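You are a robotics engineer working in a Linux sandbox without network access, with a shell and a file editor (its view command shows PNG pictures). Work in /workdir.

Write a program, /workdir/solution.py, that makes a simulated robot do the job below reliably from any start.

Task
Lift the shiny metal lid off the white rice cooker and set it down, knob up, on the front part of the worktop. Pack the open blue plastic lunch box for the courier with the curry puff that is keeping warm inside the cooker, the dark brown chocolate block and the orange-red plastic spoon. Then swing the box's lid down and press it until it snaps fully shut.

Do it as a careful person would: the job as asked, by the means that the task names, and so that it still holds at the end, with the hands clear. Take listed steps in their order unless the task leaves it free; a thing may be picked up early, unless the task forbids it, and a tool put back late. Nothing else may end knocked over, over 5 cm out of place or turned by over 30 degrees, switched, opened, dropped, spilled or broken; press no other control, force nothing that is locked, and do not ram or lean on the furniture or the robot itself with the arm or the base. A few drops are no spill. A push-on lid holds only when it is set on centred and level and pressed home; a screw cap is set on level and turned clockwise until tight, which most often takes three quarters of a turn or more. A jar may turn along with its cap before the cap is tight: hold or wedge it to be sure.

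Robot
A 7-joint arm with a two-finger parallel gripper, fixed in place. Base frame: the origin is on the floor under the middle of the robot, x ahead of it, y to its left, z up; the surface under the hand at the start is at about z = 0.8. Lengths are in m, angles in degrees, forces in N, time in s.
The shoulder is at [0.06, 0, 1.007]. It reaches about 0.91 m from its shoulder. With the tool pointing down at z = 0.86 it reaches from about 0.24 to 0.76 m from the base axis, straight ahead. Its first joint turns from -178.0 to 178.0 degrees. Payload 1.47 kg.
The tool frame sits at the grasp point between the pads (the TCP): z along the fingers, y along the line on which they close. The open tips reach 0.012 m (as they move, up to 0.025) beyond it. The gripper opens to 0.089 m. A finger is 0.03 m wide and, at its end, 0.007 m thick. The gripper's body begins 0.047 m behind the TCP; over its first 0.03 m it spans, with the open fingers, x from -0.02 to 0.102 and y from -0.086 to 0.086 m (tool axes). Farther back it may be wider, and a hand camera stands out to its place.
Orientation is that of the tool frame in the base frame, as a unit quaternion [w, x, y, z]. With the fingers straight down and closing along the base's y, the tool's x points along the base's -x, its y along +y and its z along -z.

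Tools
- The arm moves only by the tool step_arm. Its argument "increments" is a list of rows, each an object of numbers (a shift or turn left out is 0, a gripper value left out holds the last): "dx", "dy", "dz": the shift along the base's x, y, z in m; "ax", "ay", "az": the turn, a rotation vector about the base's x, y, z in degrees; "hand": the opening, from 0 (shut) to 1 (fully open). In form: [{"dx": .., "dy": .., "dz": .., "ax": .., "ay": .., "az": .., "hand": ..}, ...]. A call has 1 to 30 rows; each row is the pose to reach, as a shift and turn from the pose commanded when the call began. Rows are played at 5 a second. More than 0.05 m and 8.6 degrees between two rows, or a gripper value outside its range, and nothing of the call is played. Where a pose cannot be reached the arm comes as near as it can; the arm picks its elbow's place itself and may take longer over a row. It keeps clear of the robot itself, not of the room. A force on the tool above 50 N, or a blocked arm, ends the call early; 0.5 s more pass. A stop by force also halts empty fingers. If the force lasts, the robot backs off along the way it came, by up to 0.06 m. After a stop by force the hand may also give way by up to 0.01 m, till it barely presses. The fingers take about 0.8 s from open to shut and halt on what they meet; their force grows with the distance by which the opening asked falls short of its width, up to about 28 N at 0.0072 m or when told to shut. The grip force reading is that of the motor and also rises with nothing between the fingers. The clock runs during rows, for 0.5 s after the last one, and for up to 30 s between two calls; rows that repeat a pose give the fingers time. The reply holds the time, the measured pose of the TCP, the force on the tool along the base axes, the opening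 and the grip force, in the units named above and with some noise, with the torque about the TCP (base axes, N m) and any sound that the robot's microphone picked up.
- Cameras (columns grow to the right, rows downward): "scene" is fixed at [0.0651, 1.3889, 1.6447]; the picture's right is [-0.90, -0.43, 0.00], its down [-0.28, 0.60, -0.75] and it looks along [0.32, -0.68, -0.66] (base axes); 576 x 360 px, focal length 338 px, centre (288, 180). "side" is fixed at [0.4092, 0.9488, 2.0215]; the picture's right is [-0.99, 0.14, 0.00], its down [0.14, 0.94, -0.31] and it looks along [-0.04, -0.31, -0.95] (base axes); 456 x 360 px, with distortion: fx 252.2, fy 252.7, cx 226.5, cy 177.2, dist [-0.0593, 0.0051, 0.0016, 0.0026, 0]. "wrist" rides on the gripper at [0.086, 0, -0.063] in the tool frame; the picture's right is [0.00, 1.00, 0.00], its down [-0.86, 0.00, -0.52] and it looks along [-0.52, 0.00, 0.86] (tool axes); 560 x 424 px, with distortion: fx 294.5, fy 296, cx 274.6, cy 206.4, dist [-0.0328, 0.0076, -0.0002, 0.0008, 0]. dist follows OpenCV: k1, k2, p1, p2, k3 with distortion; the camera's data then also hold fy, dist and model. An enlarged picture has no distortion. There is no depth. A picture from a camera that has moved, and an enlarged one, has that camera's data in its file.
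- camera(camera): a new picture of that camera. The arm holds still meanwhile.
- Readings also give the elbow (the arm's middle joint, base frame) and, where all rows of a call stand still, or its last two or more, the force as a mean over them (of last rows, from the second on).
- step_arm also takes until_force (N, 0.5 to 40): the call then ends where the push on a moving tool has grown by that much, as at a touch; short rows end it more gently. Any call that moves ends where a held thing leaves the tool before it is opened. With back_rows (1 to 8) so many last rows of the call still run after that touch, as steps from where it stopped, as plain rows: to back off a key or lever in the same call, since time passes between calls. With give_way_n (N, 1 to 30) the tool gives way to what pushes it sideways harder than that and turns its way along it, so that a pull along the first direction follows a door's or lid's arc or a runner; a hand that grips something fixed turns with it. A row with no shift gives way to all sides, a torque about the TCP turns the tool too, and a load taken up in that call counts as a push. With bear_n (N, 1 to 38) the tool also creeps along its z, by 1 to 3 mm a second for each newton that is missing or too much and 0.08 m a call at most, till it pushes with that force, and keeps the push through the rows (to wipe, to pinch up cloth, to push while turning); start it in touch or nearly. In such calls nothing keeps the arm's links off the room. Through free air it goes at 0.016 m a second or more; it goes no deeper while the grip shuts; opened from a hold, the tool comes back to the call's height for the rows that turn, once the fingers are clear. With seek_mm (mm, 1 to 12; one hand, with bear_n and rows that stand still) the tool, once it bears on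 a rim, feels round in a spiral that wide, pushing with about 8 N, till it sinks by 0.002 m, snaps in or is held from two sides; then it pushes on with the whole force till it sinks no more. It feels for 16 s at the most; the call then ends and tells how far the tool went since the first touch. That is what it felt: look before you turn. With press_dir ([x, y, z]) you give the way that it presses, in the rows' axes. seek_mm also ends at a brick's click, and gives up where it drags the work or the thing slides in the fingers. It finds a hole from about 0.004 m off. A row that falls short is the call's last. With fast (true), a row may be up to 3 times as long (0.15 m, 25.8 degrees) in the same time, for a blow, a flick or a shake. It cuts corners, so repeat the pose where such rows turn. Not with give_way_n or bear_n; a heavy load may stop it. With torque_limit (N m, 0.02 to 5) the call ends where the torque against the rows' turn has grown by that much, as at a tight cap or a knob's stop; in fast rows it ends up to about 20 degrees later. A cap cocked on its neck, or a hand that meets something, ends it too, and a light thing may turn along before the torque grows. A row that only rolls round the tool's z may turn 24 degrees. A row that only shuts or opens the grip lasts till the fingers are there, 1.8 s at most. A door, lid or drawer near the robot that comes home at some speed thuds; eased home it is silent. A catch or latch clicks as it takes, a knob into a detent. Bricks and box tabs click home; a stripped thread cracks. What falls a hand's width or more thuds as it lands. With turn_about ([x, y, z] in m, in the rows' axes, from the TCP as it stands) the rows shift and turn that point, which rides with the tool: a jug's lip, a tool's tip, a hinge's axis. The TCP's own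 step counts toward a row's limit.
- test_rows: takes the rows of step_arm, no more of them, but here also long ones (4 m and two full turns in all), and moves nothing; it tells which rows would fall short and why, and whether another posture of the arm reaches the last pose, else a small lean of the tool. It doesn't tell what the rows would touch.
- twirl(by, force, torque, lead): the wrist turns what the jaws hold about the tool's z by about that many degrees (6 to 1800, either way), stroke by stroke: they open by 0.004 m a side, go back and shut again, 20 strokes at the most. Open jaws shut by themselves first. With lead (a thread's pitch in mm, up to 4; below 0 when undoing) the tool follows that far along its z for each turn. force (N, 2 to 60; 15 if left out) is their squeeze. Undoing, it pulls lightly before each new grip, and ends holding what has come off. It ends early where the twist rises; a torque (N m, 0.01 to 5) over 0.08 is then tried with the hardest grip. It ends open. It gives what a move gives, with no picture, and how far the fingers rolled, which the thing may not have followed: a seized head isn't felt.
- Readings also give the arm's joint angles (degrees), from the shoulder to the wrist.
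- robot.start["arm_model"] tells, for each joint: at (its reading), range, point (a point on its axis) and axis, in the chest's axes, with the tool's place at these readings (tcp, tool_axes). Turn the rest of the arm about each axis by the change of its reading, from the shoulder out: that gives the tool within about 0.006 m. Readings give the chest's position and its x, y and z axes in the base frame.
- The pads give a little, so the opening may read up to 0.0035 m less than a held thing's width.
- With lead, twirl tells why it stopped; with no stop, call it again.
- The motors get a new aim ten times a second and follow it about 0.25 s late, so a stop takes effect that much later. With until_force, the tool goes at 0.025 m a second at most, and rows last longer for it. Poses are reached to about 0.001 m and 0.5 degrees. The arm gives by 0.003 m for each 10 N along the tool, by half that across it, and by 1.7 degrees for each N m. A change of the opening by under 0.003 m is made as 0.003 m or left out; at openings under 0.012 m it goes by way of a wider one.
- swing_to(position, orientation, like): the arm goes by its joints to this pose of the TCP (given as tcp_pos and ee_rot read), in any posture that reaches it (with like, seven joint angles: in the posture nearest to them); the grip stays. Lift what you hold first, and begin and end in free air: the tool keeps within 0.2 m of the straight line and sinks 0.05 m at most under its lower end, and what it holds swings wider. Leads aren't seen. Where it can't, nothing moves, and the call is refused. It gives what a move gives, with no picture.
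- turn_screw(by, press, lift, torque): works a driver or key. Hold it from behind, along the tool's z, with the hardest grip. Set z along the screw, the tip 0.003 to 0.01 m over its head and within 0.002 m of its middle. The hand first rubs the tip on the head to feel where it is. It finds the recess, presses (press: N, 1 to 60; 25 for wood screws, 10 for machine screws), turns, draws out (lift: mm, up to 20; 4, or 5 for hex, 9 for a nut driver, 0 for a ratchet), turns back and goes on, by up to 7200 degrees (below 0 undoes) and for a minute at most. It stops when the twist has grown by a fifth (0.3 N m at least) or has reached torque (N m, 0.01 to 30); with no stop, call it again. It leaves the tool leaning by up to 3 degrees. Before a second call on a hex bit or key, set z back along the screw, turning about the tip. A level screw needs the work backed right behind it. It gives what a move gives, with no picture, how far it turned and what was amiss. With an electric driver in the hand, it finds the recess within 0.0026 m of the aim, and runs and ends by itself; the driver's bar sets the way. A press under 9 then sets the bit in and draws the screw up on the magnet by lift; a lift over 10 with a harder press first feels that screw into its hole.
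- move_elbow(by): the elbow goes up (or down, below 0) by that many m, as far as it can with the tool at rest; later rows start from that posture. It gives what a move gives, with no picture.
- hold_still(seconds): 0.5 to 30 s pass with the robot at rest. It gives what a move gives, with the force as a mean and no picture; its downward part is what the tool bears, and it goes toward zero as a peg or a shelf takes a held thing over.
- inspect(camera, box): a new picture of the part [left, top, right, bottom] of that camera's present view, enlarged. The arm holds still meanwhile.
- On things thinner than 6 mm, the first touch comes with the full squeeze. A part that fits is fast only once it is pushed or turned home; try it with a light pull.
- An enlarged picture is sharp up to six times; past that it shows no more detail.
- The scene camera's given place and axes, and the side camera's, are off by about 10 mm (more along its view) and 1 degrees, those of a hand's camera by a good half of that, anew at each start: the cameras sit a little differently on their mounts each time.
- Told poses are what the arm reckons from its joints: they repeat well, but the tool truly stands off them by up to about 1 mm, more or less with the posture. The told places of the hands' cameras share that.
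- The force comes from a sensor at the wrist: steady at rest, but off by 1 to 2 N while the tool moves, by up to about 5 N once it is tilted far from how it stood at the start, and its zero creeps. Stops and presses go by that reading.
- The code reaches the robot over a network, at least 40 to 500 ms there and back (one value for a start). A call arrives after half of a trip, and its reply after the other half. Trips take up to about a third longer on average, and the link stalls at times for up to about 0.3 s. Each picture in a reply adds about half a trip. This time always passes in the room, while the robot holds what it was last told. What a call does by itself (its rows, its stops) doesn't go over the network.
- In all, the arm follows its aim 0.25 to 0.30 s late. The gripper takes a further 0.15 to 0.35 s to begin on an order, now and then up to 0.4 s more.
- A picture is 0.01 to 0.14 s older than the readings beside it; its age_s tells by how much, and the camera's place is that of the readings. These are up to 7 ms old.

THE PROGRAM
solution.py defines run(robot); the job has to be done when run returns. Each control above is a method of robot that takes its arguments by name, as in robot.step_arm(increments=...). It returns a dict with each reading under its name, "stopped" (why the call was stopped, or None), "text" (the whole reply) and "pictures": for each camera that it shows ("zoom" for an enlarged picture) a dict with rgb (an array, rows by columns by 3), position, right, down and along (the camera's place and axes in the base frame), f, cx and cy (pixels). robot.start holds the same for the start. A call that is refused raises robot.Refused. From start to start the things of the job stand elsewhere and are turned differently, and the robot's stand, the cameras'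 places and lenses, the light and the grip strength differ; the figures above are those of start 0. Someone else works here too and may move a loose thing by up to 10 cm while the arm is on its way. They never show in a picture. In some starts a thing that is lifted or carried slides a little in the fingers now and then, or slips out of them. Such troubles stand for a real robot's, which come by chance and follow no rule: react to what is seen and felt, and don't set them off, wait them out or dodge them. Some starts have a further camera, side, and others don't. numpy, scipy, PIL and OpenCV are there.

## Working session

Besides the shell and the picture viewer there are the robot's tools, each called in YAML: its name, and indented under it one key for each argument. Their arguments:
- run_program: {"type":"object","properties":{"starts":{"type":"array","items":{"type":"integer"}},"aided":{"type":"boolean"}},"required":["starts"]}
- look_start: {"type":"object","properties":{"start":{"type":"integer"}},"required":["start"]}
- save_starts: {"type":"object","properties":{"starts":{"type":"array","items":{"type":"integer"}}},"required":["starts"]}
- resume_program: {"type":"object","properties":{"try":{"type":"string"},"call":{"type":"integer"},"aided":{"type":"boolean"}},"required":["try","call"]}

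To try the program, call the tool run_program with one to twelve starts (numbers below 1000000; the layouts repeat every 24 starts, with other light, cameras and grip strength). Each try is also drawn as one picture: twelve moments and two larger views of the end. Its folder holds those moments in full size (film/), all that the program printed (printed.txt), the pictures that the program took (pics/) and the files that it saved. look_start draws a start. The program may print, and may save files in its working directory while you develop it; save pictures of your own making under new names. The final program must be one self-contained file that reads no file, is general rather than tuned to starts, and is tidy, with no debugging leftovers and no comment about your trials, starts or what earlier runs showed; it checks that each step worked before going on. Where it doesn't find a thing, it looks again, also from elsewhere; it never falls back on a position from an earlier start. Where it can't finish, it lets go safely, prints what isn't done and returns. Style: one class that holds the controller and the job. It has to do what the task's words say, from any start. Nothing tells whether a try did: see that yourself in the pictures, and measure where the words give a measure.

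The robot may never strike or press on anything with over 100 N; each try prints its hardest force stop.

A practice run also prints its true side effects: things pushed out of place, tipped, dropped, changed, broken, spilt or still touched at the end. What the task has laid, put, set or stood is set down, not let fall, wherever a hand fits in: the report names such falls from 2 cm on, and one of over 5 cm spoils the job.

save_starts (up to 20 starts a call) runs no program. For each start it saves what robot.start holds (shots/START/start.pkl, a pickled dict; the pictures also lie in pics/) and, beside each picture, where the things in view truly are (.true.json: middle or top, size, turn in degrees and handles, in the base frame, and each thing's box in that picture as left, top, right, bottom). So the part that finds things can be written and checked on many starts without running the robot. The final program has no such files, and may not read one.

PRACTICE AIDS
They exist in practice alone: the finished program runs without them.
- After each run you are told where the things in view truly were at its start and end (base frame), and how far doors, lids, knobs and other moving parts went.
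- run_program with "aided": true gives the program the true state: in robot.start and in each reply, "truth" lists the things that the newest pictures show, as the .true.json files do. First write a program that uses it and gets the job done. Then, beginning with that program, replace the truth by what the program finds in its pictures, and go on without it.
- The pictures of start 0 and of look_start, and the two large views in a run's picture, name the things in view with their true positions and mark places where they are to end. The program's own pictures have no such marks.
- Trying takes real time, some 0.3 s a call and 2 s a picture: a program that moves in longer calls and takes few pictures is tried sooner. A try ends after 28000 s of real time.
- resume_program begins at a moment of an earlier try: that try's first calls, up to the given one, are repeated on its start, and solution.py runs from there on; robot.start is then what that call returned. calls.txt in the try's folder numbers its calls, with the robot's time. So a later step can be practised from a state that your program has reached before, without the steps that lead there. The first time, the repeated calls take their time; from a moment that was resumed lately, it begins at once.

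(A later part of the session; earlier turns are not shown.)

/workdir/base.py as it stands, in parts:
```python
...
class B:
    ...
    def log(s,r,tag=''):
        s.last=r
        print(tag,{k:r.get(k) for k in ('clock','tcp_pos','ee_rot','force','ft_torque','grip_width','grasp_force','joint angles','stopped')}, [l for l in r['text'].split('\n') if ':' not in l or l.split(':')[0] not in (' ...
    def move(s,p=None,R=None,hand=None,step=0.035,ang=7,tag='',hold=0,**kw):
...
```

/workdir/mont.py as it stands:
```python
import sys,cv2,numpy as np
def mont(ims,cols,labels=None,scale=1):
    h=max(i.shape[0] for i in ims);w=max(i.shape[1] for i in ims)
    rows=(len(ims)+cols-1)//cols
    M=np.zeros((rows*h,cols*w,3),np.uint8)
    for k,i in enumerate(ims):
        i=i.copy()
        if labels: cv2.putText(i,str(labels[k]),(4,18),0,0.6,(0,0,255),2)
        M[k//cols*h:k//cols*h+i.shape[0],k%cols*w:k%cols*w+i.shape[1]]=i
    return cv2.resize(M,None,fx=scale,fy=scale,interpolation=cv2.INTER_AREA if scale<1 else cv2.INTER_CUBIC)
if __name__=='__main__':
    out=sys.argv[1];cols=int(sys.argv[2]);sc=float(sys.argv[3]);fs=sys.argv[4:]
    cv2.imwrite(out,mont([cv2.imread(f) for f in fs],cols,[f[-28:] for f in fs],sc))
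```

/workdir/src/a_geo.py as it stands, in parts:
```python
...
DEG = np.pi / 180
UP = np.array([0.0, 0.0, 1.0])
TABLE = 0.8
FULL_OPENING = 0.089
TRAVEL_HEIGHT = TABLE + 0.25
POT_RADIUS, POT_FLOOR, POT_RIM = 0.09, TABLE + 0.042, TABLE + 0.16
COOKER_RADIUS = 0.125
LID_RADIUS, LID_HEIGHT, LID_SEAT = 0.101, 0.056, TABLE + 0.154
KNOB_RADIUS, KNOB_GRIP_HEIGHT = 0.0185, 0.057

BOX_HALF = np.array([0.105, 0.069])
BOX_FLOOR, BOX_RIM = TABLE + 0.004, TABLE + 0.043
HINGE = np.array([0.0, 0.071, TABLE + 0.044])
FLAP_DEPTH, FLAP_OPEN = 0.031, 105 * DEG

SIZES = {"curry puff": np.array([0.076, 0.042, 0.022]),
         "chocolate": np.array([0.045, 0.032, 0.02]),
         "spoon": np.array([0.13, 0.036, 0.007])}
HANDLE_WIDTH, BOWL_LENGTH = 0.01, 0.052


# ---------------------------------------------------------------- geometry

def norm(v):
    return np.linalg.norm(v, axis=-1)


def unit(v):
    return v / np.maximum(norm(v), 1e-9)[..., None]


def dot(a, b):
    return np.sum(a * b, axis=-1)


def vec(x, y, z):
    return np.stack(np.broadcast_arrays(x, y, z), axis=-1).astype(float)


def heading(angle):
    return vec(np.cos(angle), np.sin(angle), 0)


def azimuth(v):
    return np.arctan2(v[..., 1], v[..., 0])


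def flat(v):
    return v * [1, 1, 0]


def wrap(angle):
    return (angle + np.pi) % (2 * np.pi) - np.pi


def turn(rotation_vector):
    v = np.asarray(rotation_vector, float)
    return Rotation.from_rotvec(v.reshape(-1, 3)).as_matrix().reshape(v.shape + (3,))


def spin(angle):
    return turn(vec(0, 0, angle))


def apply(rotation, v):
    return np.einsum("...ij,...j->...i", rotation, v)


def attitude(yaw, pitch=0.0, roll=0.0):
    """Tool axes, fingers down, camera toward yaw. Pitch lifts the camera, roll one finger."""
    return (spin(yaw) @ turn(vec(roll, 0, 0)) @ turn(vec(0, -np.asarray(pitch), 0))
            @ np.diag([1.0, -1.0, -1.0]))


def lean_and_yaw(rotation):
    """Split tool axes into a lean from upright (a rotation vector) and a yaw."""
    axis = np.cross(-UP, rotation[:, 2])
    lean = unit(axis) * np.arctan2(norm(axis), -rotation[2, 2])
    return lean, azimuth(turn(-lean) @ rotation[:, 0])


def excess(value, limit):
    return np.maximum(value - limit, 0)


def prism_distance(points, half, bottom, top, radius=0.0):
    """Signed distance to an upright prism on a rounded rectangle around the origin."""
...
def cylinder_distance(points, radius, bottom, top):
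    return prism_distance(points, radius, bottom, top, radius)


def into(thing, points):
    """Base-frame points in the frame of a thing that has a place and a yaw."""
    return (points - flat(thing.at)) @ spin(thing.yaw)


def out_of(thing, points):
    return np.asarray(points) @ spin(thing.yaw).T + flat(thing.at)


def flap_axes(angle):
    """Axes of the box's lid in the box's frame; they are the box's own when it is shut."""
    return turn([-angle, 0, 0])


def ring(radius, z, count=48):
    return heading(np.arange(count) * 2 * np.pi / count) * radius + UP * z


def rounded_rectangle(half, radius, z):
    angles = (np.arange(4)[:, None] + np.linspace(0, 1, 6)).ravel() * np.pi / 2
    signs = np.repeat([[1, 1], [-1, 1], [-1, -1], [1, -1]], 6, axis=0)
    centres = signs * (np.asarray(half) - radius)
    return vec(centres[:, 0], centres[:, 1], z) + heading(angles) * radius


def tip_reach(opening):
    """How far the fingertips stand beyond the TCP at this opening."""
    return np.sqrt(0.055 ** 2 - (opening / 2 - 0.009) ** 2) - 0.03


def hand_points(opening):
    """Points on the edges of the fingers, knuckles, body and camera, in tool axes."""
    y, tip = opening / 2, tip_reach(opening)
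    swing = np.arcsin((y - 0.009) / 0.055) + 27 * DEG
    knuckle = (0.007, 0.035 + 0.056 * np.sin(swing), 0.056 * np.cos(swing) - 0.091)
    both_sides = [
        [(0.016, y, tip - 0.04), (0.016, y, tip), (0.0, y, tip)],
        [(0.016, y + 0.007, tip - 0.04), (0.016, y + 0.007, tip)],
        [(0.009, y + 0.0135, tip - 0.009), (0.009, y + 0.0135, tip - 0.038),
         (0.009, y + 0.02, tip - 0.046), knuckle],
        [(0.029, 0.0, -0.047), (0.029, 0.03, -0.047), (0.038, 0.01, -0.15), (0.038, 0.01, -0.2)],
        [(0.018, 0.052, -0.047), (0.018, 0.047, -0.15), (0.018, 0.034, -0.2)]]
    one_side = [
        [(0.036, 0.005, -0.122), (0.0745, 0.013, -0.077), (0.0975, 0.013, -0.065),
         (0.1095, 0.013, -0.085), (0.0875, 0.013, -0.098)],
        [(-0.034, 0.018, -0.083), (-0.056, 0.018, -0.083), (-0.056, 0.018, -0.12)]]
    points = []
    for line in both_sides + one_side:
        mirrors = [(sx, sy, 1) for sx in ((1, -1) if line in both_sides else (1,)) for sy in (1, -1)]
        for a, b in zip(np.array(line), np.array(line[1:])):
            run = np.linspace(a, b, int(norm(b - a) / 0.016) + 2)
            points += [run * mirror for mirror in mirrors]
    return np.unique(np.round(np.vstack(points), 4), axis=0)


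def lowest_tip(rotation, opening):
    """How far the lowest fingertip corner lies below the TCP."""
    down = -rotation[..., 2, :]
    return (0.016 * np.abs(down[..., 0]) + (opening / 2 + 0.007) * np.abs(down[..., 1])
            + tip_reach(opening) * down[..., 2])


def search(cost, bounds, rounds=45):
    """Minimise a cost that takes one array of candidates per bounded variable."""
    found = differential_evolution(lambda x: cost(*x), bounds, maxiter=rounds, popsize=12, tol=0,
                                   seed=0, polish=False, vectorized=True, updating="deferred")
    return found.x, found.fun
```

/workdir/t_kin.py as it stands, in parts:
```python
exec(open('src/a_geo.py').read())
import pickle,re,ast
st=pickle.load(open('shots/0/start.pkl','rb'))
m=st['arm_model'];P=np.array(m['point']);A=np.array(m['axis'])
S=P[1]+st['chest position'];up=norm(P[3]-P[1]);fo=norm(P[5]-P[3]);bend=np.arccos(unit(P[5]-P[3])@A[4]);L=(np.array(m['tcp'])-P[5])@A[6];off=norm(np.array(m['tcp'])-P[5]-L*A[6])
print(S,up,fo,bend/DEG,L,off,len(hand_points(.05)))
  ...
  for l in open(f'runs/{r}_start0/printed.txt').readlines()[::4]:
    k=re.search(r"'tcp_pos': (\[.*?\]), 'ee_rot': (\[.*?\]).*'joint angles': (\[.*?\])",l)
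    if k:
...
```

```bash
cd /workdir; python3 - <<'E'
s=open('src/a_geo.py').read()
s=s.replace("""        [(0.029, 0.0, -0.047), (0.029, 0.03, -0.047), (0.038, 0.01, -0.15), (0.038, 0.01, -0.2)],
        [(0.018, 0.052, -0.047), (0.018, 0.047, -0.15), (0.018, 0.034, -0.2)]]""","""        [(0.029, 0.0, -0.047), (0.029, 0.03, -0.047), (0.038, 0.01, -0.15), (0.04, 0.02, -0.26)],
        [(0.018, 0.052, -0.047), (0.018, 0.047, -0.15), (0.02, 0.04, -0.26)]]""")
s=s.replace("""            run = np.linspace(a, b, int(norm(b - a) / 0.016) + 2)""","""            run = np.linspace(a, b, int(norm(b - a) / (0.016 if b[2] > -0.2 else 0.04)) + 2)""")
s=s.replace('''def search(cost, bounds, rounds=45):''','''def placed(points, pos, rot):
    """Points given in tool axes, for each of several tool poses."""
    return pos[..., None, :] + points @ np.swapaxes(rot, -1, -2)


def shortfall(margin, distance):
    """A cost for coming closer than the margin: about one for the first millimetre."""
    missing = excess(margin, distance) * 1000
    return missing + missing ** 2 / 5


def search(cost, bounds, rounds=30):''')
open('src/a_geo.py','w').write(s)
E
cat > src/c_arm.py <<'E'


class LunchPacker:
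    """The controller of the arm, what it knows of the room, and the job."""

    def __init__(self, robot):
        self.robot = robot
        self.things = {}
        self.load = None
        self.flap = FLAP_OPEN
        self.done = []
        self.note(robot.start)
        model = robot.start["arm_model"]
        points, axes = np.array(model["point"]), np.array(model["axis"])
        hand = np.array(model["tcp"]) - points[5]
        self.shoulder = points[1] + robot.start["chest position"]
        self.upper_arm, self.forearm = norm(points[3] - points[1]), norm(points[5] - points[3])
        self.forearm_bend = np.arccos(unit(points[5] - points[3]) @ axes[4])
        self.hand_length = hand @ axes[6]
        self.wrist_offset = norm(hand - self.hand_length * axes[6])

    # ------------------------------------------------------------ moving

    def note(self, reply):
        self.reply = reply
        self.pos = np.array(reply["tcp_pos"])
        self.rot = Rotation.from_quat(np.roll(reply["ee_rot"], -1)).as_matrix()

    def follow(self, poses, pace=0.035, **guards):
        """Move through the poses in even rows. False if the arm was stopped on the way."""
        rows, (pos, rot) = [], (self.pos, self.rot)
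        for goal, goal_rot in poses:
            twist = Rotation.from_matrix(goal_rot @ rot.T).as_rotvec()
            count = int(max(norm(goal - pos) / pace, norm(twist) / (7 * DEG))) + 1
            rows += [(pos + (goal - pos) * k / count, turn(twist * k / count) @ rot)
                     for k in range(1, count + 1)]
            pos, rot = goal, goal_rot
        for first in range(0, len(rows), 22):
            increments = []
            for pos, rot in rows[first:first + 22]:
                twist = Rotation.from_matrix(rot @ self.rot.T).as_rotvec(degrees=True)
                values = np.r_[pos - self.pos, twist].tolist()
                increments.append(dict(zip(("dx", "dy", "dz", "ax", "ay", "az"), values)))
            self.note(self.robot.step_arm(increments=increments + increments[-1:], **guards))
            if self.reply["stopped"]:
                return False
        return True

    def go(self, *poses, pace=0.035):
        """Move through free air."""
        if not self.follow(poses, pace):
            raise RuntimeError(self.reply["stopped"])
        if norm(self.pos - poses[-1][0]) > 0.008:
            raise RuntimeError("the arm fell short of its aim")

    def shift(self, step, pace=0.035):
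        self.go((self.pos + step, self.rot), pace=pace)

    def touch(self, goal, rot, force):
        """Creep toward the goal. True if the tool met something on the way."""
        return not self.follow([(goal, rot)], 0.004, until_force=force)

    def grip(self, opening, **options):
        row = {"hand": float(np.clip(opening / FULL_OPENING, 0, 1))}
        self.note(self.robot.step_arm(increments=[row, row], **options))

    def squeeze(self, width, force=4.8, stiffness=1350):
        """Close on soft food of about this width until it is held with about this force."""
        for opening in np.arange(width + 0.005, width - 0.016, -0.0032):
            self.grip(opening)
            if self.reply["grasp_force"] > force / 2:
                lacking = force - self.reply["grasp_force"]
                if abs(lacking) > 1.2:
                    self.grip(opening + 0.0035 - min(lacking, 0) / stiffness)
                    self.grip(opening - lacking / stiffness)
                return

    def polar(self, pos, rot, wrist_angle):
        """A pose as radius, bearing, height, yaw and lean, all seen from the shoulder."""
        out = flat(pos - self.shoulder)
        lean, yaw = lean_and_yaw(spin(-azimuth(out)) @ rot)
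        yaw = wrap(yaw + wrist_angle) - wrist_angle
        return np.array([norm(out), azimuth(out), pos[2], yaw, lean[0], lean[1]])

    def route(self, start, goal, radius, height):
        """Poses that rise to the height, draw in to the radius, swing across and reach out."""
        def raised(state, limit=np.inf):
            return np.r_[min(state[0], limit), state[1], max(state[2], height), state[3:]]

        corners = [start, raised(start), raised(start, radius), raised(goal, radius), raised(goal), goal]
        states = [start]
        for a, b in zip(corners, corners[1:]):
            lengths = np.abs(b - a) * [1, max(a[0], b[0]), 1, 0.22, 0.25, 0.25]
            length = max(norm(lengths[:3]), norm(lengths[3:]) + 0.22 * abs(b[1] - a[1]))
            states += list(np.linspace(a, b, int(np.ceil(length / 0.028 - 0.02)) + 1)[1:])
        reach, bearing, z, yaw, lean_x, lean_y = np.array(states + [goal])[1:].T
        pos = flat(self.shoulder) + heading(bearing) * reach[:, None] + UP * z[:, None]
        return pos, spin(bearing) @ turn(vec(lean_x, lean_y, 0)) @ attitude(yaw)

    def travel(self, pos, rot):
        """Go to a pose by the clearest route, and a low one if the hand carries something."""
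        start = self.polar(self.pos, self.rot, self.reply["joint angles"][6] * DEG)
        goal = self.polar(pos, rot, self.posture(pos, rot)[2])
        points = hand_points(self.reply["grip_width"])
        if self.load:
            points = np.vstack([points, self.load.points])

        def cost(route):
            return (np.sum(self.crowding(placed(points, *route), 0.03) + self.strain(*route) + 0.3)
                    + np.sum(route[0][:, 2] - TABLE) * (5 if self.load else 0))

        routes = [self.route(start, goal, radius, TABLE + height)
                  for radius in (np.inf, 0.48, 0.4, 0.33, 0.26) for height in (0.13, 0.2, 0.26, 0.32)]
        self.go(*zip(*min(routes, key=cost)))
        if abs(self.reply["joint angles"][2]) > 15:
            self.note(self.robot.move_elbow(by=0.15))

    # ---------------------------------------------------------- planning

    def posture(self, pos, rot):
        """The wrist's place from the shoulder and the last two joint angles, with the elbow up."""
        axis, forearm = rot[..., 2], unit(flat(pos - self.shoulder))
        for _ in range(6):
            across = unit(forearm - dot(forearm, axis)[..., None] * axis)
            wrist = pos - self.hand_length * axis - self.wrist_offset * across - self.shoulder
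            span = norm(wrist)
            corner = (span ** 2 + self.forearm ** 2 - self.upper_arm ** 2) / (2 * span * self.forearm)
            rise = np.arcsin(wrist[..., 2] / span) - np.arccos(np.clip(corner, -1, 1)) - self.forearm_bend
            forearm = unit(flat(wrist)) * np.cos(rise)[..., None] + UP * np.sin(rise)[..., None]
        return (wrist, np.arccos(dot(forearm, axis)),
                np.arctan2(-dot(across, rot[..., 1]), dot(across, rot[..., 0])))

    def strain(self, pos, rot):
        """A cost for poses near the ends of the arm's reach or of its wrist's ranges."""
        wrist, bend, roll = self.posture(pos, rot)
        ahead = dot(wrist, unit(flat(pos - self.shoulder)))
        return (shortfall(0.035, self.upper_arm + self.forearm - norm(wrist)) + shortfall(0.125, ahead)
                + shortfall(0.02, bend / DEG / 1000) + shortfall(0.025, (180 - np.abs(roll) / DEG) / 1000))

    def distances(self, name, points):
        """Signed distances from points to one of the known things."""
        thing = self.things[name]
        local = into(thing, points)
        if name == "box":
            taper = np.clip((BOX_RIM - local[..., 2:]) / (BOX_RIM - BOX_FLOOR), 0, 1) * 0.011
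            outer = prism_distance(local, BOX_HALF - taper, TABLE, BOX_RIM, 0.02)
            inner = prism_distance(local, BOX_HALF - taper - 0.003, -1, 2, 0.02)
            on_flap = (local - HINGE) @ flap_axes(self.flap) + flat(HINGE)
            return np.minimum(np.maximum(outer, -inner),
                              prism_distance(on_flap, BOX_HALF, 0, FLAP_DEPTH, 0.02))
        if name == "cooker":
            return np.maximum(cylinder_distance(local, COOKER_RADIUS, TABLE, POT_RIM),
                              POT_RADIUS - norm(flat(local)))
        if name == "lid":
            return np.minimum(cylinder_distance(local, LID_RADIUS, TABLE, thing.at[2] + 0.02),
                              cylinder_distance(local, 0.04, TABLE, thing.at[2] + LID_HEIGHT))
        size = SIZES[name]
        return prism_distance(local, size[:2] / 2, TABLE, thing.at[2] + size[2], 0.008)

    def crowding(self, points, margin, ignore=None):
        """A cost for each set of points that comes near known things, clutter or the robot's foot."""
        low, high = points.reshape(-1, 3).min(axis=0), points.reshape(-1, 3).max(axis=0)
        foot = cylinder_distance(points - flat(self.shoulder), 0.08, 0, self.shoulder[2] + 0.06)
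        cost = shortfall(0.02, foot.min(axis=-1))
        cost += 0.1 * shortfall(0.02, on_map(self.headroom, points).min(axis=-1))
        for name, thing in self.things.items():
            apart = norm(flat(np.clip(thing.at, low, high) - thing.at))
            if name != ignore and apart < (0.22 if name in ("box", "cooker", "lid") else 0.1):
                cost += shortfall(margin, self.distances(name, points).min(axis=-1))
        return cost

    def approach_cost(self, pos, rot, opening, margin, ignore=None, back=HOVER):
        """The cost of coming down to a hover and from there along the fingers to the pose."""
        axis = rot[..., 2]
        way = np.stack([pos, pos - axis * back / 3, pos - axis * back * 2 / 3, pos - axis * back,
                        pos - axis * back + UP * 0.05])
        rot = np.broadcast_to(rot, way.shape + (3,))
        return (self.crowding(placed(hand_points(opening), way, rot), margin, ignore).max(axis=0)
                + self.strain(way, rot).max(axis=0))

    def plan_grasp(self, name):
        """The best tool pose at which to close on an item."""
        thing, size, style = self.things[name], SIZES[name], GRASPS[name]
        options = []
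        for quarter in range(0, 4, 1 if name == "chocolate" else 2):
            width = HANDLE_WIDTH if name == "spoon" else size[1 - quarter % 2]
            opening = width + style.spare

            def pose(skew, pitch, roll, along, quarter=quarter, width=width):
                rot = attitude(thing.yaw + quarter * np.pi / 2 + skew, pitch, roll)
                middle = thing.at + heading(thing.yaw) * np.asarray(along)[..., None] + UP * size[2] * 0.4
                height = thing.at[2] + style.gap + lowest_tip(rot, width)
                return middle + rot[..., 2] * ((height - middle[..., 2]) / rot[..., 2, 2])[..., None], rot

            def cost(skew, pitch, roll, along, pose=pose, opening=opening):
                return (self.approach_cost(*pose(skew, pitch, roll, along), opening, 0.012, name)
                        + 10 * (skew / style.skew) ** 2 + 6 * (pitch / style.pitch) ** 2
                        + 15 * (roll / style.roll) ** 2 + 1e4 * (along - style.along[1]) ** 2)

            best, value = search(cost, [(-style.skew, style.skew), (-style.pitch, style.pitch),
                                        (-style.roll, style.roll), style.along[::2]])
            options.append((value + 3 * (quarter % 2), quarter, width, *pose(*best)))
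        value, _, width, pos, rot = min(options)
        return SimpleNamespace(pos=pos, rot=rot, width=width, cost=value)

    def plan_packing(self, name):
        """The best tool pose at which to let the held item go in the box, and the item's place."""
        box, load = self.things["box"], self.load
        others = [other for other in SIZES if other != name and self.is_packed(other)]
        slots = np.array(SLOTS[name])

        def pose(x, y, yaw):
            rot = spin(box.yaw + yaw) @ load.rot
            return out_of(box, vec(x, y, BOX_FLOOR)) - apply(rot, load.foot), rot

        def cost(x, y, yaw):
            pos, rot = pose(x, y, yaw)
            outline = placed(load.points, pos, rot)
            local = into(box, outline)
            total = shortfall(0.009, -prism_distance(local, BOX_INNER, -1, 2, 0.015).max(axis=-1))
            if name != "spoon":
                total += 0.3 * shortfall(0, SPOON_LANE - local[..., 1].max(axis=-1))
            for other in others:
                total += shortfall(0.009, self.distances(other, outline).min(axis=-1))
            return (total + self.approach_cost(pos, rot, load.width + RELEASE_SPARE, 0.006, name)
                    + 150 * norm(np.c_[x, y][:, None] - slots).min(axis=-1))

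        found = [search(cost, [(-0.07, 0.07), (-0.04, 0.04), (yaw - np.pi / 2, yaw + np.pi / 2)])
                 for yaw in (0, np.pi)]
        (x, y, yaw), value = min(found, key=lambda option: option[1])
        place = SimpleNamespace(at=out_of(box, [x, y, BOX_FLOOR]), yaw=box.yaw + yaw)
        return SimpleNamespace(pose=pose(x, y, yaw), place=place, cost=value)

    def plan_lid_spot(self):
        """The roomiest spot in the front part of the worktop at which the lid can be set down."""
        spots = GRID[(self.room > LID_RADIUS - 0.03) & (np.abs(self.depth(GRID) - LID_DEPTH) < 0.1)]
        sideways = np.cross(UP, self.inward) * np.sign(np.cross(UP, self.inward) @ (
            GRID[self.room > 0].mean(axis=0) - self.things["cooker"].at))
        spots = spots[(spots - self.things["cooker"].at) @ sideways > -LID_RADIUS]
        if not len(spots):
            raise RuntimeError("no free spot for the lid")
        cost = shortfall(LID_RADIUS + 0.02, on_map(self.room, spots))
        cost += shortfall(0, 0.055 - np.abs(self.depth(spots) - LID_DEPTH))
        for name in self.things.keys() - {"lid"}:
            gap = self.distances(name, spots[:, None] + UP * np.array([[0.005], [0.04], [0.17]]))
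            gap = gap.min(axis=-1) - LID_RADIUS
            cost += shortfall(0.02, gap) + 150 * excess(0.1, gap)
        best = np.argsort(cost)[:1500]
        best = np.r_[best, best, best]
        swing = np.repeat([0, -25 * DEG, 25 * DEG], len(best) // 3)
        rot = spin(azimuth(spots[best] - self.shoulder) + swing) @ self.load.rot
        pos = spots[best] - apply(rot, self.load.foot)
        total = cost[best] + self.strain(pos, rot) + self.strain(pos + UP * 0.12, rot) + np.abs(swing)
        short = np.argsort(total)[:200]
        total = total[short] + self.approach_cost(pos[short], rot[short], 0.06, 0.015, "lid", 0.06)
        pick = short[np.argmin(total)]
        return SimpleNamespace(pose=(pos[pick], rot[pick]), at=spots[best[pick]], cost=total.min())

    def plan_swing(self):
        """Tool poses that put the shut fingers behind the box's lid and walk it down."""
        box = self.things["box"]
        angles = np.r_[self.flap, np.linspace(self.flap, 12 * DEG, 14)]
        gaps = np.r_[0.034, np.full(14, 0.006)]
        tips = HINGE + apply(flap_axes(angles), vec(0, -0.115, FLAP_DEPTH + gaps))
        points = hand_points(0)

        def poses(x, yaw, pitch, roll):
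            rot = attitude(yaw + azimuth(box.at - self.shoulder), pitch, roll)
            return out_of(box, tips + vec(x, 0, 0)[..., None, :]) - tip_reach(0) * rot[..., None, :, 2], rot

        def cost(x, yaw, pitch, roll):
            pos, rot = poses(x, yaw, pitch, roll)
            total = 8 * (pitch ** 2 + roll ** 2) / 0.2 + 1500 * x ** 2 + 6 * np.sin(
                azimuth(rot[..., 0]) - box.yaw) ** 2
            for k in (0, 4, 8, 14):
                total += self.strain(pos[:, k], rot)
                total += self.crowding(placed(points, pos[:, k], rot), 0.02, "box")
                on_flap = (into(box, placed(points[points[:, 2] < -0.02], pos[:, k], rot)) - HINGE
                           ) @ flap_axes(angles[k]) + flat(HINGE)
                total += shortfall(0.008, prism_distance(on_flap, BOX_HALF, 0, FLAP_DEPTH).min(axis=-1))
            return total + self.strain(pos[:, 0] + UP * 0.08, rot)

        found = [search(cost, [(-0.06, 0.06), (yaw - np.pi / 2, yaw + np.pi / 2), (-0.45, 0.45), (-0.45, 0.45)])
                 for yaw in (-np.pi / 2, np.pi / 2)]
        best, value = min(found, key=lambda option: option[1])
        pos, rot = poses(*best)
        return SimpleNamespace(way=pos, rot=rot, cost=value)

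    def plan_press(self):
        """The tool pose at which the shut fingers rest over the catch of the shut box."""
        tip = out_of(self.things["box"], [0, -0.052, HINGE[2] + FLAP_DEPTH])

        def pose(yaw, pitch, roll):
            rot = attitude(yaw, pitch, roll)
            return flat(tip - tip_reach(0) * rot[..., 2]) + vec(0, 0, tip[2] + lowest_tip(rot, 0)), rot

        def cost(yaw, pitch, roll):
            return (self.approach_cost(*pose(yaw, pitch, roll), 0, 0.02, "box", 0.04)
                    + 100 * (pitch ** 2 + roll ** 2) + np.abs(wrap(yaw - azimuth(self.rot[:, 0]))))

        return pose(*search(cost, [(-np.pi, np.pi), (-0.4, 0.4), (-0.4, 0.4)])[0])

    def plan_view(self, target, distance, slant=12 * DEG):
        """A tool pose from which the hand's camera looks down on the target, clear of the fingers."""
        bearing = azimuth(target - self.shoulder)

        def pose(yaw, pitch, roll):
            rot = attitude(bearing + yaw, pitch, roll)
            sight = apply(rot, turn([0, slant, 0]) @ self.camera_axis)
            return target - sight * distance - apply(rot, self.camera_place), rot, sight

        def cost(yaw, pitch, roll):
            pos, rot, sight = pose(yaw, pitch, roll)
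            return (self.crowding(placed(hand_points(FULL_OPENING), pos, rot), 0.035) + self.strain(pos, rot)
                    + 200 * (1 + sight[..., 2]) + np.abs(yaw) + 10 * roll ** 2)

        return pose(*search(cost, [(-2.2, 2.2), (-10 * DEG, 50 * DEG), (-0.4, 0.4)], 15)[0])[:2]
E
```

```text
(no output)
```

```bash
cd /workdir; python3 - <<'E'
s=open('src/a_geo.py').read()
s=s.replace('''HANDLE_WIDTH, BOWL_LENGTH = 0.01, 0.052
''','''HANDLE_WIDTH, BOWL_LENGTH = 0.01, 0.052

# How each thing is gripped: spare opening, height of the fingertips and of the grip over its
# foot, limits of the hand's skew, pitch and roll, best pitch, and least/best/most shift along it.
GRASPS = {
    "lid": SimpleNamespace(spare=0.034, gap=0.028, height=0.048, skew=70 * DEG, pitch=30 * DEG,
                           roll=10 * DEG, tilt=20 * DEG, along=(-0.001, 0.0, 0.001)),
    "curry puff": SimpleNamespace(spare=0.016, gap=0.002, height=0.009, skew=15 * DEG, pitch=30 * DEG,
                                  roll=16 * DEG, tilt=0.0, along=(-0.012, 0.0, 0.012)),
    "chocolate": SimpleNamespace(spare=0.022, gap=0.003, height=0.009, skew=8 * DEG, pitch=30 * DEG,
                                 roll=12 * DEG, tilt=0.0, along=(-0.006, 0.0, 0.006)),
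    "spoon": SimpleNamespace(spare=0.018, gap=0.0, height=0.002, skew=10 * DEG, pitch=25 * DEG,
                             roll=4.5 * DEG, tilt=0.0, along=(-0.045, -0.012, -0.008))}
HOVER, RELEASE_SPARE = 0.11, 0.011

# Where the items go in the box's frame; the lane along the hinge is kept for the spoon.
SLOTS = {"curry puff": [(0.038, -0.018), (-0.038, -0.018)],
         "chocolate": [(0.05, -0.02), (-0.05, -0.02)],
         "spoon": [(0.0, 0.028)]}
SPOON_LANE = 0.006

# The lid's middle is aimed this far behind the worktop's front edge.
LID_DEPTH = 0.19

CELL = 0.005
GRID = np.stack(np.meshgrid(np.arange(-0.2, 1.0, CELL), np.arange(-0.9, 1.0, CELL), TABLE,
                            indexing="ij"), axis=-1)[:, :, 0]
''')
s=s.replace('''BOX_HALF = np.array([0.105, 0.069])''','''BOX_HALF, BOX_INNER = np.array([0.105, 0.069]), np.array([0.091, 0.055])''')
s=s.replace('''def shortfall(''','''def on_map(values, points):
    """What a map over GRID holds at these points."""
    cells = np.rint((points[..., :2] - GRID[0, 0, :2]) / CELL).astype(int)
    cells = np.clip(cells, 0, np.array(values.shape) - 1)
    return values[cells[..., 0], cells[..., 1]]


def signed_distance(inside):
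    """For each cell of a map, how far it lies inside the marked area; negative outside."""
    return (ndimage.distance_transform_edt(inside) - ndimage.distance_transform_edt(~inside)) * CELL


def shortfall(''')
open('src/a_geo.py','w').write(s)

s=open('src/c_arm.py').read()
s=s.replace('''        points = hand_points(self.reply["grip_width"])
        if self.load:
            points = np.vstack([points, self.load.points])
''','''        points = self.outline(self.reply["grip_width"])
''')
a=s.index('    def approach_cost'); b=s.index('    def plan_packing')
s=s[:a]+'''    def outline(self, opening):
        """Points on the hand and on what it holds, in tool axes."""
        return np.vstack([hand_points(opening)] + ([self.load.points] if self.load else []))

    def approach_cost(self, pos, rot, away, opening, margin, ignore):
        """The cost of coming down to a hover that lies away from the pose, and on to the pose."""
        way = np.stack([pos + away * share for share in (0, 0.25, 0.6, 1)] + [pos + away + UP * 0.05])
        rot = np.broadcast_to(rot, way.shape + (3,))
        return (self.crowding(placed(self.outline(opening), way, rot), margin, ignore).max(axis=0)
                + self.strain(way, rot).max(axis=0))

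    def plan_grasp(self, name):
        """The best tool pose at which to close on a thing, and the width to expect."""
        thing, style = self.things[name], GRASPS[name]
        options = []
        for yaw, width in grip_lines(name, thing, azimuth(thing.at - self.shoulder)):
            def pose(skew, pitch, roll, along, yaw=yaw, width=width):
                rot = attitude(yaw + skew, pitch, roll)
                middle = thing.at + heading(thing.yaw) * np.asarray(along)[..., None] + UP * style.height
                rise = style.gap + lowest_tip(rot, width) - style.height
                return middle + rot[..., 2] * (rise / rot[..., 2, 2])[..., None], rot

            def cost(skew, pitch, roll, along, pose=pose, width=width):
                pos, rot = pose(skew, pitch, roll, along)
                return (self.approach_cost(pos, rot, -rot[..., 2] * HOVER, width + style.spare, 0.012, name)
                        + 10 * (skew / style.skew) ** 2 + 6 * ((pitch - style.tilt) / style.pitch) ** 2
                        + 15 * (roll / style.roll) ** 2 + 1e4 * (along - style.along[1]) ** 2 + 200 * width)

            best, value = search(cost, [(-style.skew, style.skew), (-style.pitch, style.pitch),
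                                        (-style.roll, style.roll), style.along[::2]])
            options.append(SimpleNamespace(pose=pose(*best), width=width, cost=value))
        return min(options, key=lambda option: option.cost)

'''+s[b:]
s=s.replace("self.approach_cost(pos, rot, load.width + RELEASE_SPARE, 0.006, name)","self.approach_cost(pos, rot, UP * HOVER, load.width + RELEASE_SPARE, 0.007, name)")
s=s.replace("""            for other in others:
                total += shortfall(0.009, self.distances(other, outline).min(axis=-1))
""","")
s=s.replace("""        others = [other for other in SIZES if other != name and self.is_packed(other)]
""","")
s=s.replace("""            outline = placed(load.points, pos, rot)
            local = into(box, outline)
""","""            local = into(box, placed(load.points, pos, rot))
""")
s=s.replace("""self.approach_cost(pos[short], rot[short], 0.06, 0.015, "lid", 0.06)""","""self.approach_cost(pos[short], rot[short], UP * HOVER, 0.06, 0.015, "lid")""")
s=s.replace("""self.approach_cost(*pose(yaw, pitch, roll), 0, 0.02, "box", 0.04)""","""self.approach_cost(*pose(yaw, pitch, roll), UP * 0.04, 0, 0.02, "box")""")
s=s.replace("""        return SimpleNamespace(pose=(pos[pick], rot[pick]), at=spots[best[pick]], cost=total.min())""","""        place = SimpleNamespace(at=spots[best[pick]], yaw=0.0)
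        return SimpleNamespace(pose=(pos[pick], rot[pick]), place=place, cost=total.min())""")
s=s.replace("""        self.hand_length = hand""","""        camera = robot.start["pictures"]["wrist"]
        self.camera_place = (camera["position"] - self.pos) @ self.rot
        self.camera_axis = camera["along"] @ self.rot
        self.hand_length = hand""")
open('src/c_arm.py','w').write(s)

s=open('src/a_geo.py').read()
s=s.replace('''def placed(''','''def footprint(name):
    """Points around the foot of a thing, in its own frame."""
    if name == "lid":
        return ring(LID_RADIUS, 0, 40)
    half = SIZES[name][:2] / 2
    if name == "spoon":
        bowl = ring(1, 0, 12) * [BOWL_LENGTH / 2, half[1], 0] + [half[0] - BOWL_LENGTH / 2, 0, 0]
        handle = [(x, y * HANDLE_WIDTH / 2, 0) for x in np.linspace(-half[0], 0, 5) for y in (-1, 1)]
        return np.vstack([bowl, handle])
    corners = rounded_rectangle(half, 0.006 if name == "chocolate" else 0.015, 0)[::2]
    return np.vstack([corners, ring(1, 0, 4) * np.r_[half, 0]])


def grip_lines(name, thing, bearing):
    """The yaws of the hand at which a thing can be gripped, each with its width there."""
    if name == "lid":
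        return [(bearing, 2 * KNOB_RADIUS)]
    length, width = SIZES[name][0], HANDLE_WIDTH if name == "spoon" else SIZES[name][1]
    lines = [(thing.yaw, width), (thing.yaw + np.pi, width)]
    if name == "chocolate":
        lines += [(thing.yaw + np.pi / 2, length), (thing.yaw - np.pi / 2, length)]
    return lines


def carried(pose, before, after):
    """A tool pose that has moved along with a thing."""
    rot = spin(after.yaw - before.yaw)
    return after.at + rot @ (pose[0] - before.at), rot @ pose[1]


def has_moved(before, after, distance, angle):
    return norm(after.at - before.at) > distance or abs(wrap(after.yaw - before.yaw)) > angle


def placed(''')
open('src/a_geo.py','w').write(s)
E
cat > src/e_job.py <<'E'

    # ----------------------------------------------------------- the job

    def is_packed(self, name):
        return name in self.things and np.all(np.abs(into(self.things["box"], self.things[name].at)[:2]) < BOX_INNER)

    def is_holding(self, name, width):
        """Whether the fingers press on something of about this width."""
        least = 1.5 if name == "curry puff" else 5
        slack = 0.005 if name == "spoon" else 0.01
        return self.reply["grasp_force"] > least and abs(self.reply["grip_width"] - width) < slack

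    def line_up(self, name):
        """Bring the open fingers close over a thing, looking at it on the way. Gives the grasp."""
        for _ in range(5):
            plan, thing = self.plan_grasp(name), self.things[name]
            pos, rot = plan.pose
            self.travel(pos - rot[:, 2] * HOVER, rot)
            self.grip(plan.width + GRASPS[name].spare)
            for back in (0.055, 0.035):
                seen = self.spot(name)
                if not seen or has_moved(thing, self.things[name], 0.012, 12 * DEG):
                    break
                pos, rot = carried(plan.pose, thing, self.things[name])
                if self.touch(pos - rot[:, 2] * back, rot, 5):
                    break
            else:
                return pos, rot, plan.width
            self.withdraw()
            if not seen:
                self.find(name)
        raise RuntimeError(f"could not line up on the {name}")

    def pick(self, name):
        """Take a thing and lift it clear."""
        pos, rot, width = self.line_up(name)
        self.touch(pos - UP * (0.004 if name == "spoon" else 0), rot, 3 if name == "spoon" else 5)
        if self.pos[2] - pos[2] > 0.004:
            raise RuntimeError(f"the hand met something over the {name}")
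        if name == "curry puff":
            self.squeeze(width)
        elif name == "chocolate":
            self.grip(width - 0.006)
        else:
            self.grip(0, give_way_n=4) if name == "lid" else self.grip(0)
        if not self.is_holding(name, width):
            raise RuntimeError(f"missed the {name}")
        thing = self.things.pop(name)
        own_axes = spin(-thing.yaw) @ rot
        foot = (thing.at - pos) @ rot
        self.load = SimpleNamespace(name=name, width=width, rot=own_axes, foot=foot,
                                    points=foot + footprint(name) @ own_axes)
        if name == "lid":
            self.load.rot = spin(-azimuth(pos - self.shoulder)) @ rot
            self.shift(UP * 0.052, 0.01)
            if self.pos[2] > POT_RIM + LID_HEIGHT:
                self.shift(UP * 0.015 - self.inward * 0.16, 0.025)
        else:
            self.shift(-rot[:, 2] * 0.02, 0.008)
            self.shift(-rot[:, 2] * (HOVER - 0.02), 0.025)
        self.check_load()

    def check_load(self):
        if not self.is_holding(self.load.name, self.load.width):
            raise RuntimeError(f"lost the {self.load.name}")

    def set_down(self, pose, place):
        """Lower what is held until it stands, then let go and back away."""
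        pos, rot = pose
        self.go((pos + UP * 0.05, rot), pace=0.02)
        self.check_load()
        for _ in range(2):
            touched = self.touch(pos - UP * 0.012, rot, 2.5)
            if self.pos[2] - pos[2] < 0.005:
                break
        if self.pos[2] - pos[2] > 0.016 or not touched:
            self.shift(UP * 0.06, 0.02)
            raise RuntimeError(f"found no footing for the {self.load.name}")
        load, self.load = self.load, None
        self.things[load.name] = place
        self.grip(self.reply["grip_width"] + RELEASE_SPARE * (2 if load.name == "lid" else 1))
        clear = self.pos - self.rot[:, 2] * 0.02
        self.go((clear, self.rot), (clear + UP * 0.08, self.rot), pace=0.02)

    def withdraw(self):
        """Back the hand out of where it is, along its fingers."""
        inside = norm(flat(self.pos - self.things["cooker"].at)) < COOKER_RADIUS
        height = POT_RIM + 0.03 if inside else TABLE + 0.13
        if self.pos[2] < height:
            self.follow([(self.pos + self.rot[:, 2] * (height - self.pos[2]) / self.rot[2, 2], self.rot)], 0.02)

    def move_lid(self):
        """Lift the lid off the cooker and stand it on the front part of the worktop."""
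        if not self.load:
            self.find("lid")
            self.pick("lid")
        plan = self.plan_lid_spot()
        self.travel(plan.pose[0] + UP * HOVER, plan.pose[1])
        self.set_down(plan.pose, plan.place)
        self.find("lid")

    def pack(self, name):
        """Put one item on the floor of the box."""
        if not self.load:
            if name not in self.things:
                self.find(name)
            if self.is_packed(name):
                return
            self.pick(name)
        for _ in range(4):
            plan, box = self.plan_packing(name), self.things["box"]
            self.travel(plan.pose[0] + UP * HOVER, plan.pose[1])
            self.check_load()
            if not self.spot("box"):
                self.find("box")
            elif not has_moved(box, self.things["box"], 0.01, 6 * DEG):
                at = out_of(self.things["box"], into(box, plan.place.at))
                place = SimpleNamespace(at=at, yaw=plan.place.yaw + self.things["box"].yaw - box.yaw)
                self.set_down(carried(plan.pose, box, self.things["box"]), place)
                return
        raise RuntimeError("could not line up on the box")

    def missing_items(self):
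        """Look into the box and name the items that are not in it."""
        self.find("box")
        for name in SIZES:
            if not self.spot(name):
                self.things.pop(name, None)
        return [name for name in SIZES if not self.is_packed(name)]

    def swing_flap(self):
        """Push the box's lid over until it lies on the box."""
        plan, box = self.plan_swing(), self.things["box"]
        self.grip(0)
        self.travel(plan.way[0] + UP * 0.07, plan.rot)
        if self.spot("box") and has_moved(box, self.things["box"], 0.008, 5 * DEG):
            raise RuntimeError("the box has moved")
        if self.touch(plan.way[0], plan.rot, 3):
            self.shift(UP * 0.06)
            self.find("box")
            raise RuntimeError("the hand met something behind the box")
        self.follow([(pos, plan.rot) for pos in plan.way[1:]], 0.02, until_force=12)
        self.shift(UP * 0.05)
        self.flap = 0.0
        self.find("box")

    def snap_flap(self):
        """Press the lid at its catch, harder each time, until it stays down."""
        pos, rot = self.plan_press()
        self.grip(0)
        self.travel(pos + UP * 0.04, rot)
        for force in (14, 24, 38):
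            self.touch(pos - UP * 0.02, rot, force)
            clicked = "click" in self.reply["text"]
            self.shift(UP * 0.018, 0.006)
            self.touch(pos - UP * 0.006, rot, 2)
            standing = self.pos[2] - pos[2]
            self.shift(UP * 0.008, 0.006)
            if standing < (0.004 if clicked else 0.002):
                self.shift(UP * 0.08)
                return
        raise RuntimeError("the box's lid does not snap shut")

    def close_box(self):
        if self.flap > 20 * DEG:
            self.swing_flap()
        self.snap_flap()

    def persist(self, step, *arguments):
        """Run a step; after a mishap, free the hand and try again."""
        for tries_left in (4, 3, 2, 1, 0):
            try:
                return step(*arguments)
            except RuntimeError as mishap:
                print(f"{step.__name__}: {mishap}")
                if not tries_left:
                    raise
                self.recover()

    def recover(self):
        self.note(self.robot.hold_still(seconds=1))
        if self.load and not self.is_holding(self.load.name, self.load.width):
            self.load = None
        if not self.load and self.reply["grasp_force"] > 1.5 and self.reply["grip_width"] > 0.004:
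            self.grip(self.reply["grip_width"] + RELEASE_SPARE)
        self.withdraw()

    def let_go(self):
        """Stand what is still held on whatever is under it and lift the hand clear."""
        if self.load:
            self.touch(vec(*self.pos[:2], TABLE), self.rot, 3)
            self.load = None
            self.grip(self.reply["grip_width"] + 2 * RELEASE_SPARE)
        self.follow([(self.pos + UP * np.clip(TRAVEL_HEIGHT - self.pos[2], 0, 0.15), self.rot)])

    def run(self):
        to_do = ["set the cooker's lid down"] + [f"pack the {name}" for name in SIZES] + ["shut the box"]
        try:
            self.survey()
            self.persist(self.move_lid)
            to_do.pop(0)
            missing = list(SIZES)
            for _ in range(3):
                for name in missing:
                    self.persist(self.pack, name)
                missing = self.persist(self.missing_items)
                to_do = [f"pack the {name}" for name in missing] + to_do[-1:]
                if not missing:
                    self.persist(self.close_box)
                    to_do = []
                    break
        except (RuntimeError, self.robot.Refused) as mishap:
            print(f"Giving up: {mishap}")
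        self.let_go()
        print("Not done: " + ", ".join(to_do) if to_do else "The lunch box is packed and shut.")
E
cat > src/z_run.py <<'E'


def run(robot):
    LunchPacker(robot).run()
E
cat > src/x_truth.py <<'E'


import pickle, time
NAMES = {"lid": "rice cooker lid", "curry puff": "curry puff", "chocolate": "chocolate block", "spoon": "soup spoon", "cooker": "rice cooker pot"}
def true_things(truth):
    out = {}
    for t in truth:
        for k, v in NAMES.items():
            if t["name"] == v:
                out[k] = SimpleNamespace(at=vec(*t["centre"][:2], t["foot_top_z"][0]), yaw=0.0 if k in ("lid", "cooker") else t["yaw"] * DEG, tilt=t["tilt"])
        if t["name"] == "lunch box":
            out["box"] = SimpleNamespace(at=vec(*t.get("centre", t.get("top"))[:2], TABLE), yaw=t["yaw"] * DEG)
    return out

class Dev(LunchPacker):
    tag = ''
    def __init__(self, robot):
        self.shots = []; self.log = open('log.txt', 'w'); self.t0 = time.process_time(); self.costs = []
        super().__init__(robot)
    def say(self, *a):
        print(*a, file=self.log, flush=True)
    def note(self, reply):
        super().note(reply)
        extra = [l for l in reply['text'].split('\n') if l.startswith('heard')]
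        self.say(f"  t{reply['clock']:.0f}", reply['tcp_pos'], 'F', reply['force'], 'w', reply['grip_width'], reply['grasp_force'], [int(j) for j in reply['joint angles']], reply['stopped'] or '', *extra)
    def snap(self, tag, cam='wrist'):
        r = self.robot.camera(camera=cam)
        pic = dict(r['pictures'][cam]); pic['rgb'] = cv2.imencode('.png', pic['rgb'])[1]
        self.shots.append(dict(tag=tag, cam=cam, pic=pic, truth=r.get('truth'), pos=self.pos, rot=self.rot, width=self.reply['grip_width'], load=self.load and vars(self.load), flap=self.flap, clock=self.reply['clock']))
        return r
    def update(self, seen, tag=''):
        for k, t in seen.items():
            if self.load and self.load.name == k: continue
            old = self.things.get(k)
            if old is not None and k != 'spoon' and k != 'box':
                t.yaw = old.yaw + wrap(2 * (t.yaw - old.yaw)) / 2
            if old is None or has_moved(old, t, 0.004, 5 * DEG):
                self.say('SEEN', tag, k, np.round(t.at, 3), round(t.yaw / DEG), getattr(t, 'tilt', ''), 'was', old and (np.round(old.at, 3), round(old.yaw / DEG)))
            self.things[k] = t
    def spot(self, name):
        seen = true_things(self.snap('spot ' + name)['truth'])
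        self.update({k: v for k, v in seen.items() if k in (name, 'box', 'cooker')}, name)
        return name in seen
    def find(self, name):
        self.say('find', name)
        self.update(true_things(self.snap('find ' + name, 'scene')['truth']), 'scene')
        at = self.things[name].at if name in self.things else self.things['cooker'].at
        self.travel(*self.plan_view(at, 0.33 if name in ('box', 'curry puff') else 0.26))
        if not self.load: self.grip(FULL_OPENING)
        if not self.spot(name): raise RuntimeError('cannot find the ' + name)
    def depth(self, points):
        return points @ self.inward - self.edge
    def truth_maps(self, truth):
        w = [t for t in truth if t['name'] == 'worktop'][0]
        R = spin((w['yaw'] - 180) * DEG); k = (GRID - w['top']) @ R + [0.4, 0.63, 0]
        self.inward = R[:, 0]; self.edge = np.array(w['top']) @ self.inward - 0.2
        x, y = k[..., 0], k[..., 1]
        clutter = (x > 0.79) | (np.hypot(x - .625, y - .705) < .15) | ((x > .67) & (y > .41) & (y < .57)) | ((x > .5) & (y < .14) & (y > -.04)) | ((y < -.1) & (x > .25))
        self.room = signed_distance(~clutter & (x > 0.2) & (np.hypot(x - .69, y - .295) > .13))
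        self.headroom = signed_distance(~clutter)
    def survey(self):
        st = self.robot.start
        self.update(true_things(st['truth'])); self.truth_maps(st['truth'])
        self.snap('start', 'scene'); self.snap('start')
        if 'cooker' not in self.things: self.things['cooker'] = SimpleNamespace(at=self.things['lid'].at, yaw=0.0)
        bearing = np.mean([azimuth(self.things[k].at - self.shoulder) for k in ('box', 'chocolate', 'spoon') if k in self.things])
        for yaw, pitch, db in ((0, 20, 0), (70, 25, 0), (30, 50, 0), (-30, 50, 0), (-70, 25, 0)):
            rot = attitude(bearing + yaw * DEG, pitch * DEG)
            self.travel(flat(self.shoulder) + heading(bearing) * 0.36 + heading(bearing + yaw * DEG) * 0.04 + UP * 1.3 - rot @ self.camera_place, rot)
            self.update(true_things(self.snap('survey')['truth']))
        self.snap('survey', 'scene')
    def run(self):
        try: super().run()
        finally:
            self.snap('end', 'scene')
            pickle.dump(self.shots, open('shots.pkl', 'wb'))
            print(' '.join(self.costs), f"cpu {time.process_time() - self.t0:.0f} t {self.reply['clock']:.0f}")

def _wrap(name):
    def f(self, *a):
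        t = time.process_time(); p = getattr(LunchPacker, name)(self, *a)
        rot = p.rot if hasattr(p, 'rot') else p.pose[1]; pos = p.way[0] if hasattr(p, 'way') else p.pose[0]
        s = self.polar(pos, rot, self.posture(pos, rot)[2])
        self.say('PLAN', name, *a, f'cost {p.cost:.1f}', np.round(pos, 3), 'r %.2f' % s[0], 'yaw,lean', np.round(s[3:] / DEG), f'{time.process_time() - t:.1f}s')
        self.costs.append(f"{name[5:7]}{(a[0][:2] if a else '')}={p.cost:.0f}")
        return p
    return f
for _n in ('plan_grasp', 'plan_packing', 'plan_lid_spot', 'plan_swing'):
    setattr(Dev, _n, _wrap(_n))

def run(robot):
    Dev(robot).run()
E
cat > build.sh <<'E'
#!/bin/bash
# usage: build.sh truth|dev|final
cd /workdir/src
case $1 in
truth) cat a_geo.py c_arm.py e_job.py x_truth.py > ../solution.py;;
dev) cat a_geo.py b_vision.py c_arm.py d_look.py e_job.py y_dev.py > ../solution.py;;
final) cat a_geo.py b_vision.py c_arm.py d_look.py e_job.py z_run.py > ../solution.py;;
esac
python3 -m py_compile ../solution.py
E
chmod +x build.sh; ./build.sh truth
cat > fake.py <<'E'
# kinematic stand-in to shake out planner bugs offline
import sys,pickle,json,glob,numpy as np,os
exec(open('solution.py').read())
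from lay import truth as TT
class Fake:
    Refused=KeyError
    def __init__(s,n):
        s.start=pickle.load(open(f'shots/{n}/start.pkl','rb')); s.T=list(TT(n).values()); s.start['truth']=s.T
        s.r=dict(s.start)
    def camera(s,camera): return dict(pictures=s.start['pictures'],truth=s.T)
for n in map(int,sys.argv[1:]):
    f=Fake(n); d=Dev(f); d.log=open('/dev/null','w') if len(sys.argv)>2 else sys.stdout
    d.update(true_things(f.T)); d.truth_maps(f.T)
    if 'cooker' not in d.things: d.things['cooker']=SimpleNamespace(at=d.things['lid'].at,yaw=0.)
    d.things['curry puff']=SimpleNamespace(at=vec(*d.things['lid'].at[:2],POT_FLOOR),yaw=azimuth(d.inward))
    for name in ['lid']+list(SIZES):
        p=d.plan_grasp(name); pos,rot=p.pose; thing=d.things.pop(name); own=spin(-thing.yaw)@rot; foot=(thing.at-pos)@rot
        d.load=SimpleNamespace(name=name,width=p.width,rot=own,foot=foot,points=foot+footprint(name)@own)
        if name=='lid': d.load.rot=spin(-azimuth(pos-d.shoulder))@rot; q=d.plan_lid_spot()
        else: q=d.plan_packing(name)
        d.say('   place',np.round(into(d.things['box'],q.place.at),3),round(wrap(q.place.yaw-d.things['box'].yaw)/DEG),np.round(q.place.at,3))
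        d.things[name]=q.place; d.load=None
    d.plan_swing(); d.plan_press(); d.plan_view(d.things['box'].at,.33)
    print(n,' '.join(d.costs),round(time.process_time()-d.t0))
E
python3 fake.py 0
```

```text
SEEN  lid [0.69  0.295 0.954] 0 0 was None
SEEN  box [0.315 0.314 0.8  ] -126  was None
SEEN  chocolate [0.273 0.489 0.8  ] -83 0 was None
SEEN  spoon [0.311 0.701 0.8  ] -48 0 was None
SEEN  cooker [0.69  0.295 0.838] 0 0 was None
PLAN plan_grasp lid cost 7.4 [0.687 0.294 1.01 ] r 0.69 yaw,lean [ -0.  -0. -20.] 0.9s
PLAN plan_lid_spot cost 23.3 [0.443 0.498 0.856] r 0.63 yaw,lean [ -0.  -0. -20.] 0.2s
   place [-0.227 -0.004  0.8  ] 126 [0.445 0.5   0.8  ]
PLAN plan_grasp curry puff cost 16.7 [0.691 0.295 0.871] r 0.70 yaw,lean [-25.  -6. -13.] 1.9s
PLAN plan_packing curry puff cost 3.4 [0.329 0.354 0.833] r 0.44 yaw,lean [  3.   1. -14.] 1.6s
   place [-0.039 -0.012  0.804] -178 [0.328 0.353 0.804]
PLAN plan_grasp chocolate cost 6.4 [0.273 0.489 0.828] r 0.53 yaw,lean [-149.   -0.    0.] 4.1s
PLAN plan_packing chocolate cost 0.0 [0.269 0.285 0.832] r 0.35 yaw,lean [117.   0.   0.] 1.5s
   place [ 0.05  -0.02   0.804] -63 [0.269 0.285 0.804]
PLAN plan_grasp spoon cost 13.6 [0.313 0.696 0.83 ] r 0.74 yaw,lean [ 56.  20. -15.] 1.5s
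PLAN plan_packing spoon cost 44.4 [0.319 0.315 0.834] r 0.41 yaw,lean [-145.  -13.   21.] 1.8s
   place [0.002 0.003 0.804] -142 [0.317 0.31  0.804]Traceback (most recent call last):
  File "/workdir/fake.py", line 23, in <module>
    d.plan_swing(); d.plan_press(); d.plan_view(d.things['box'].at,.33)
    ~~~~~~~~~~~~^^
  File "<string>", line 869, in f
  File "<string>", line 520, in plan_swing
  File "<string>", line 147, in flap_axes
  File "<string>", line 94, in turn
ValueError: setting an array element with a sequence. The requested array has an inhomogeneous shape after 1 dimensions. The detected shape was (3,) + inhomogeneous part.
```

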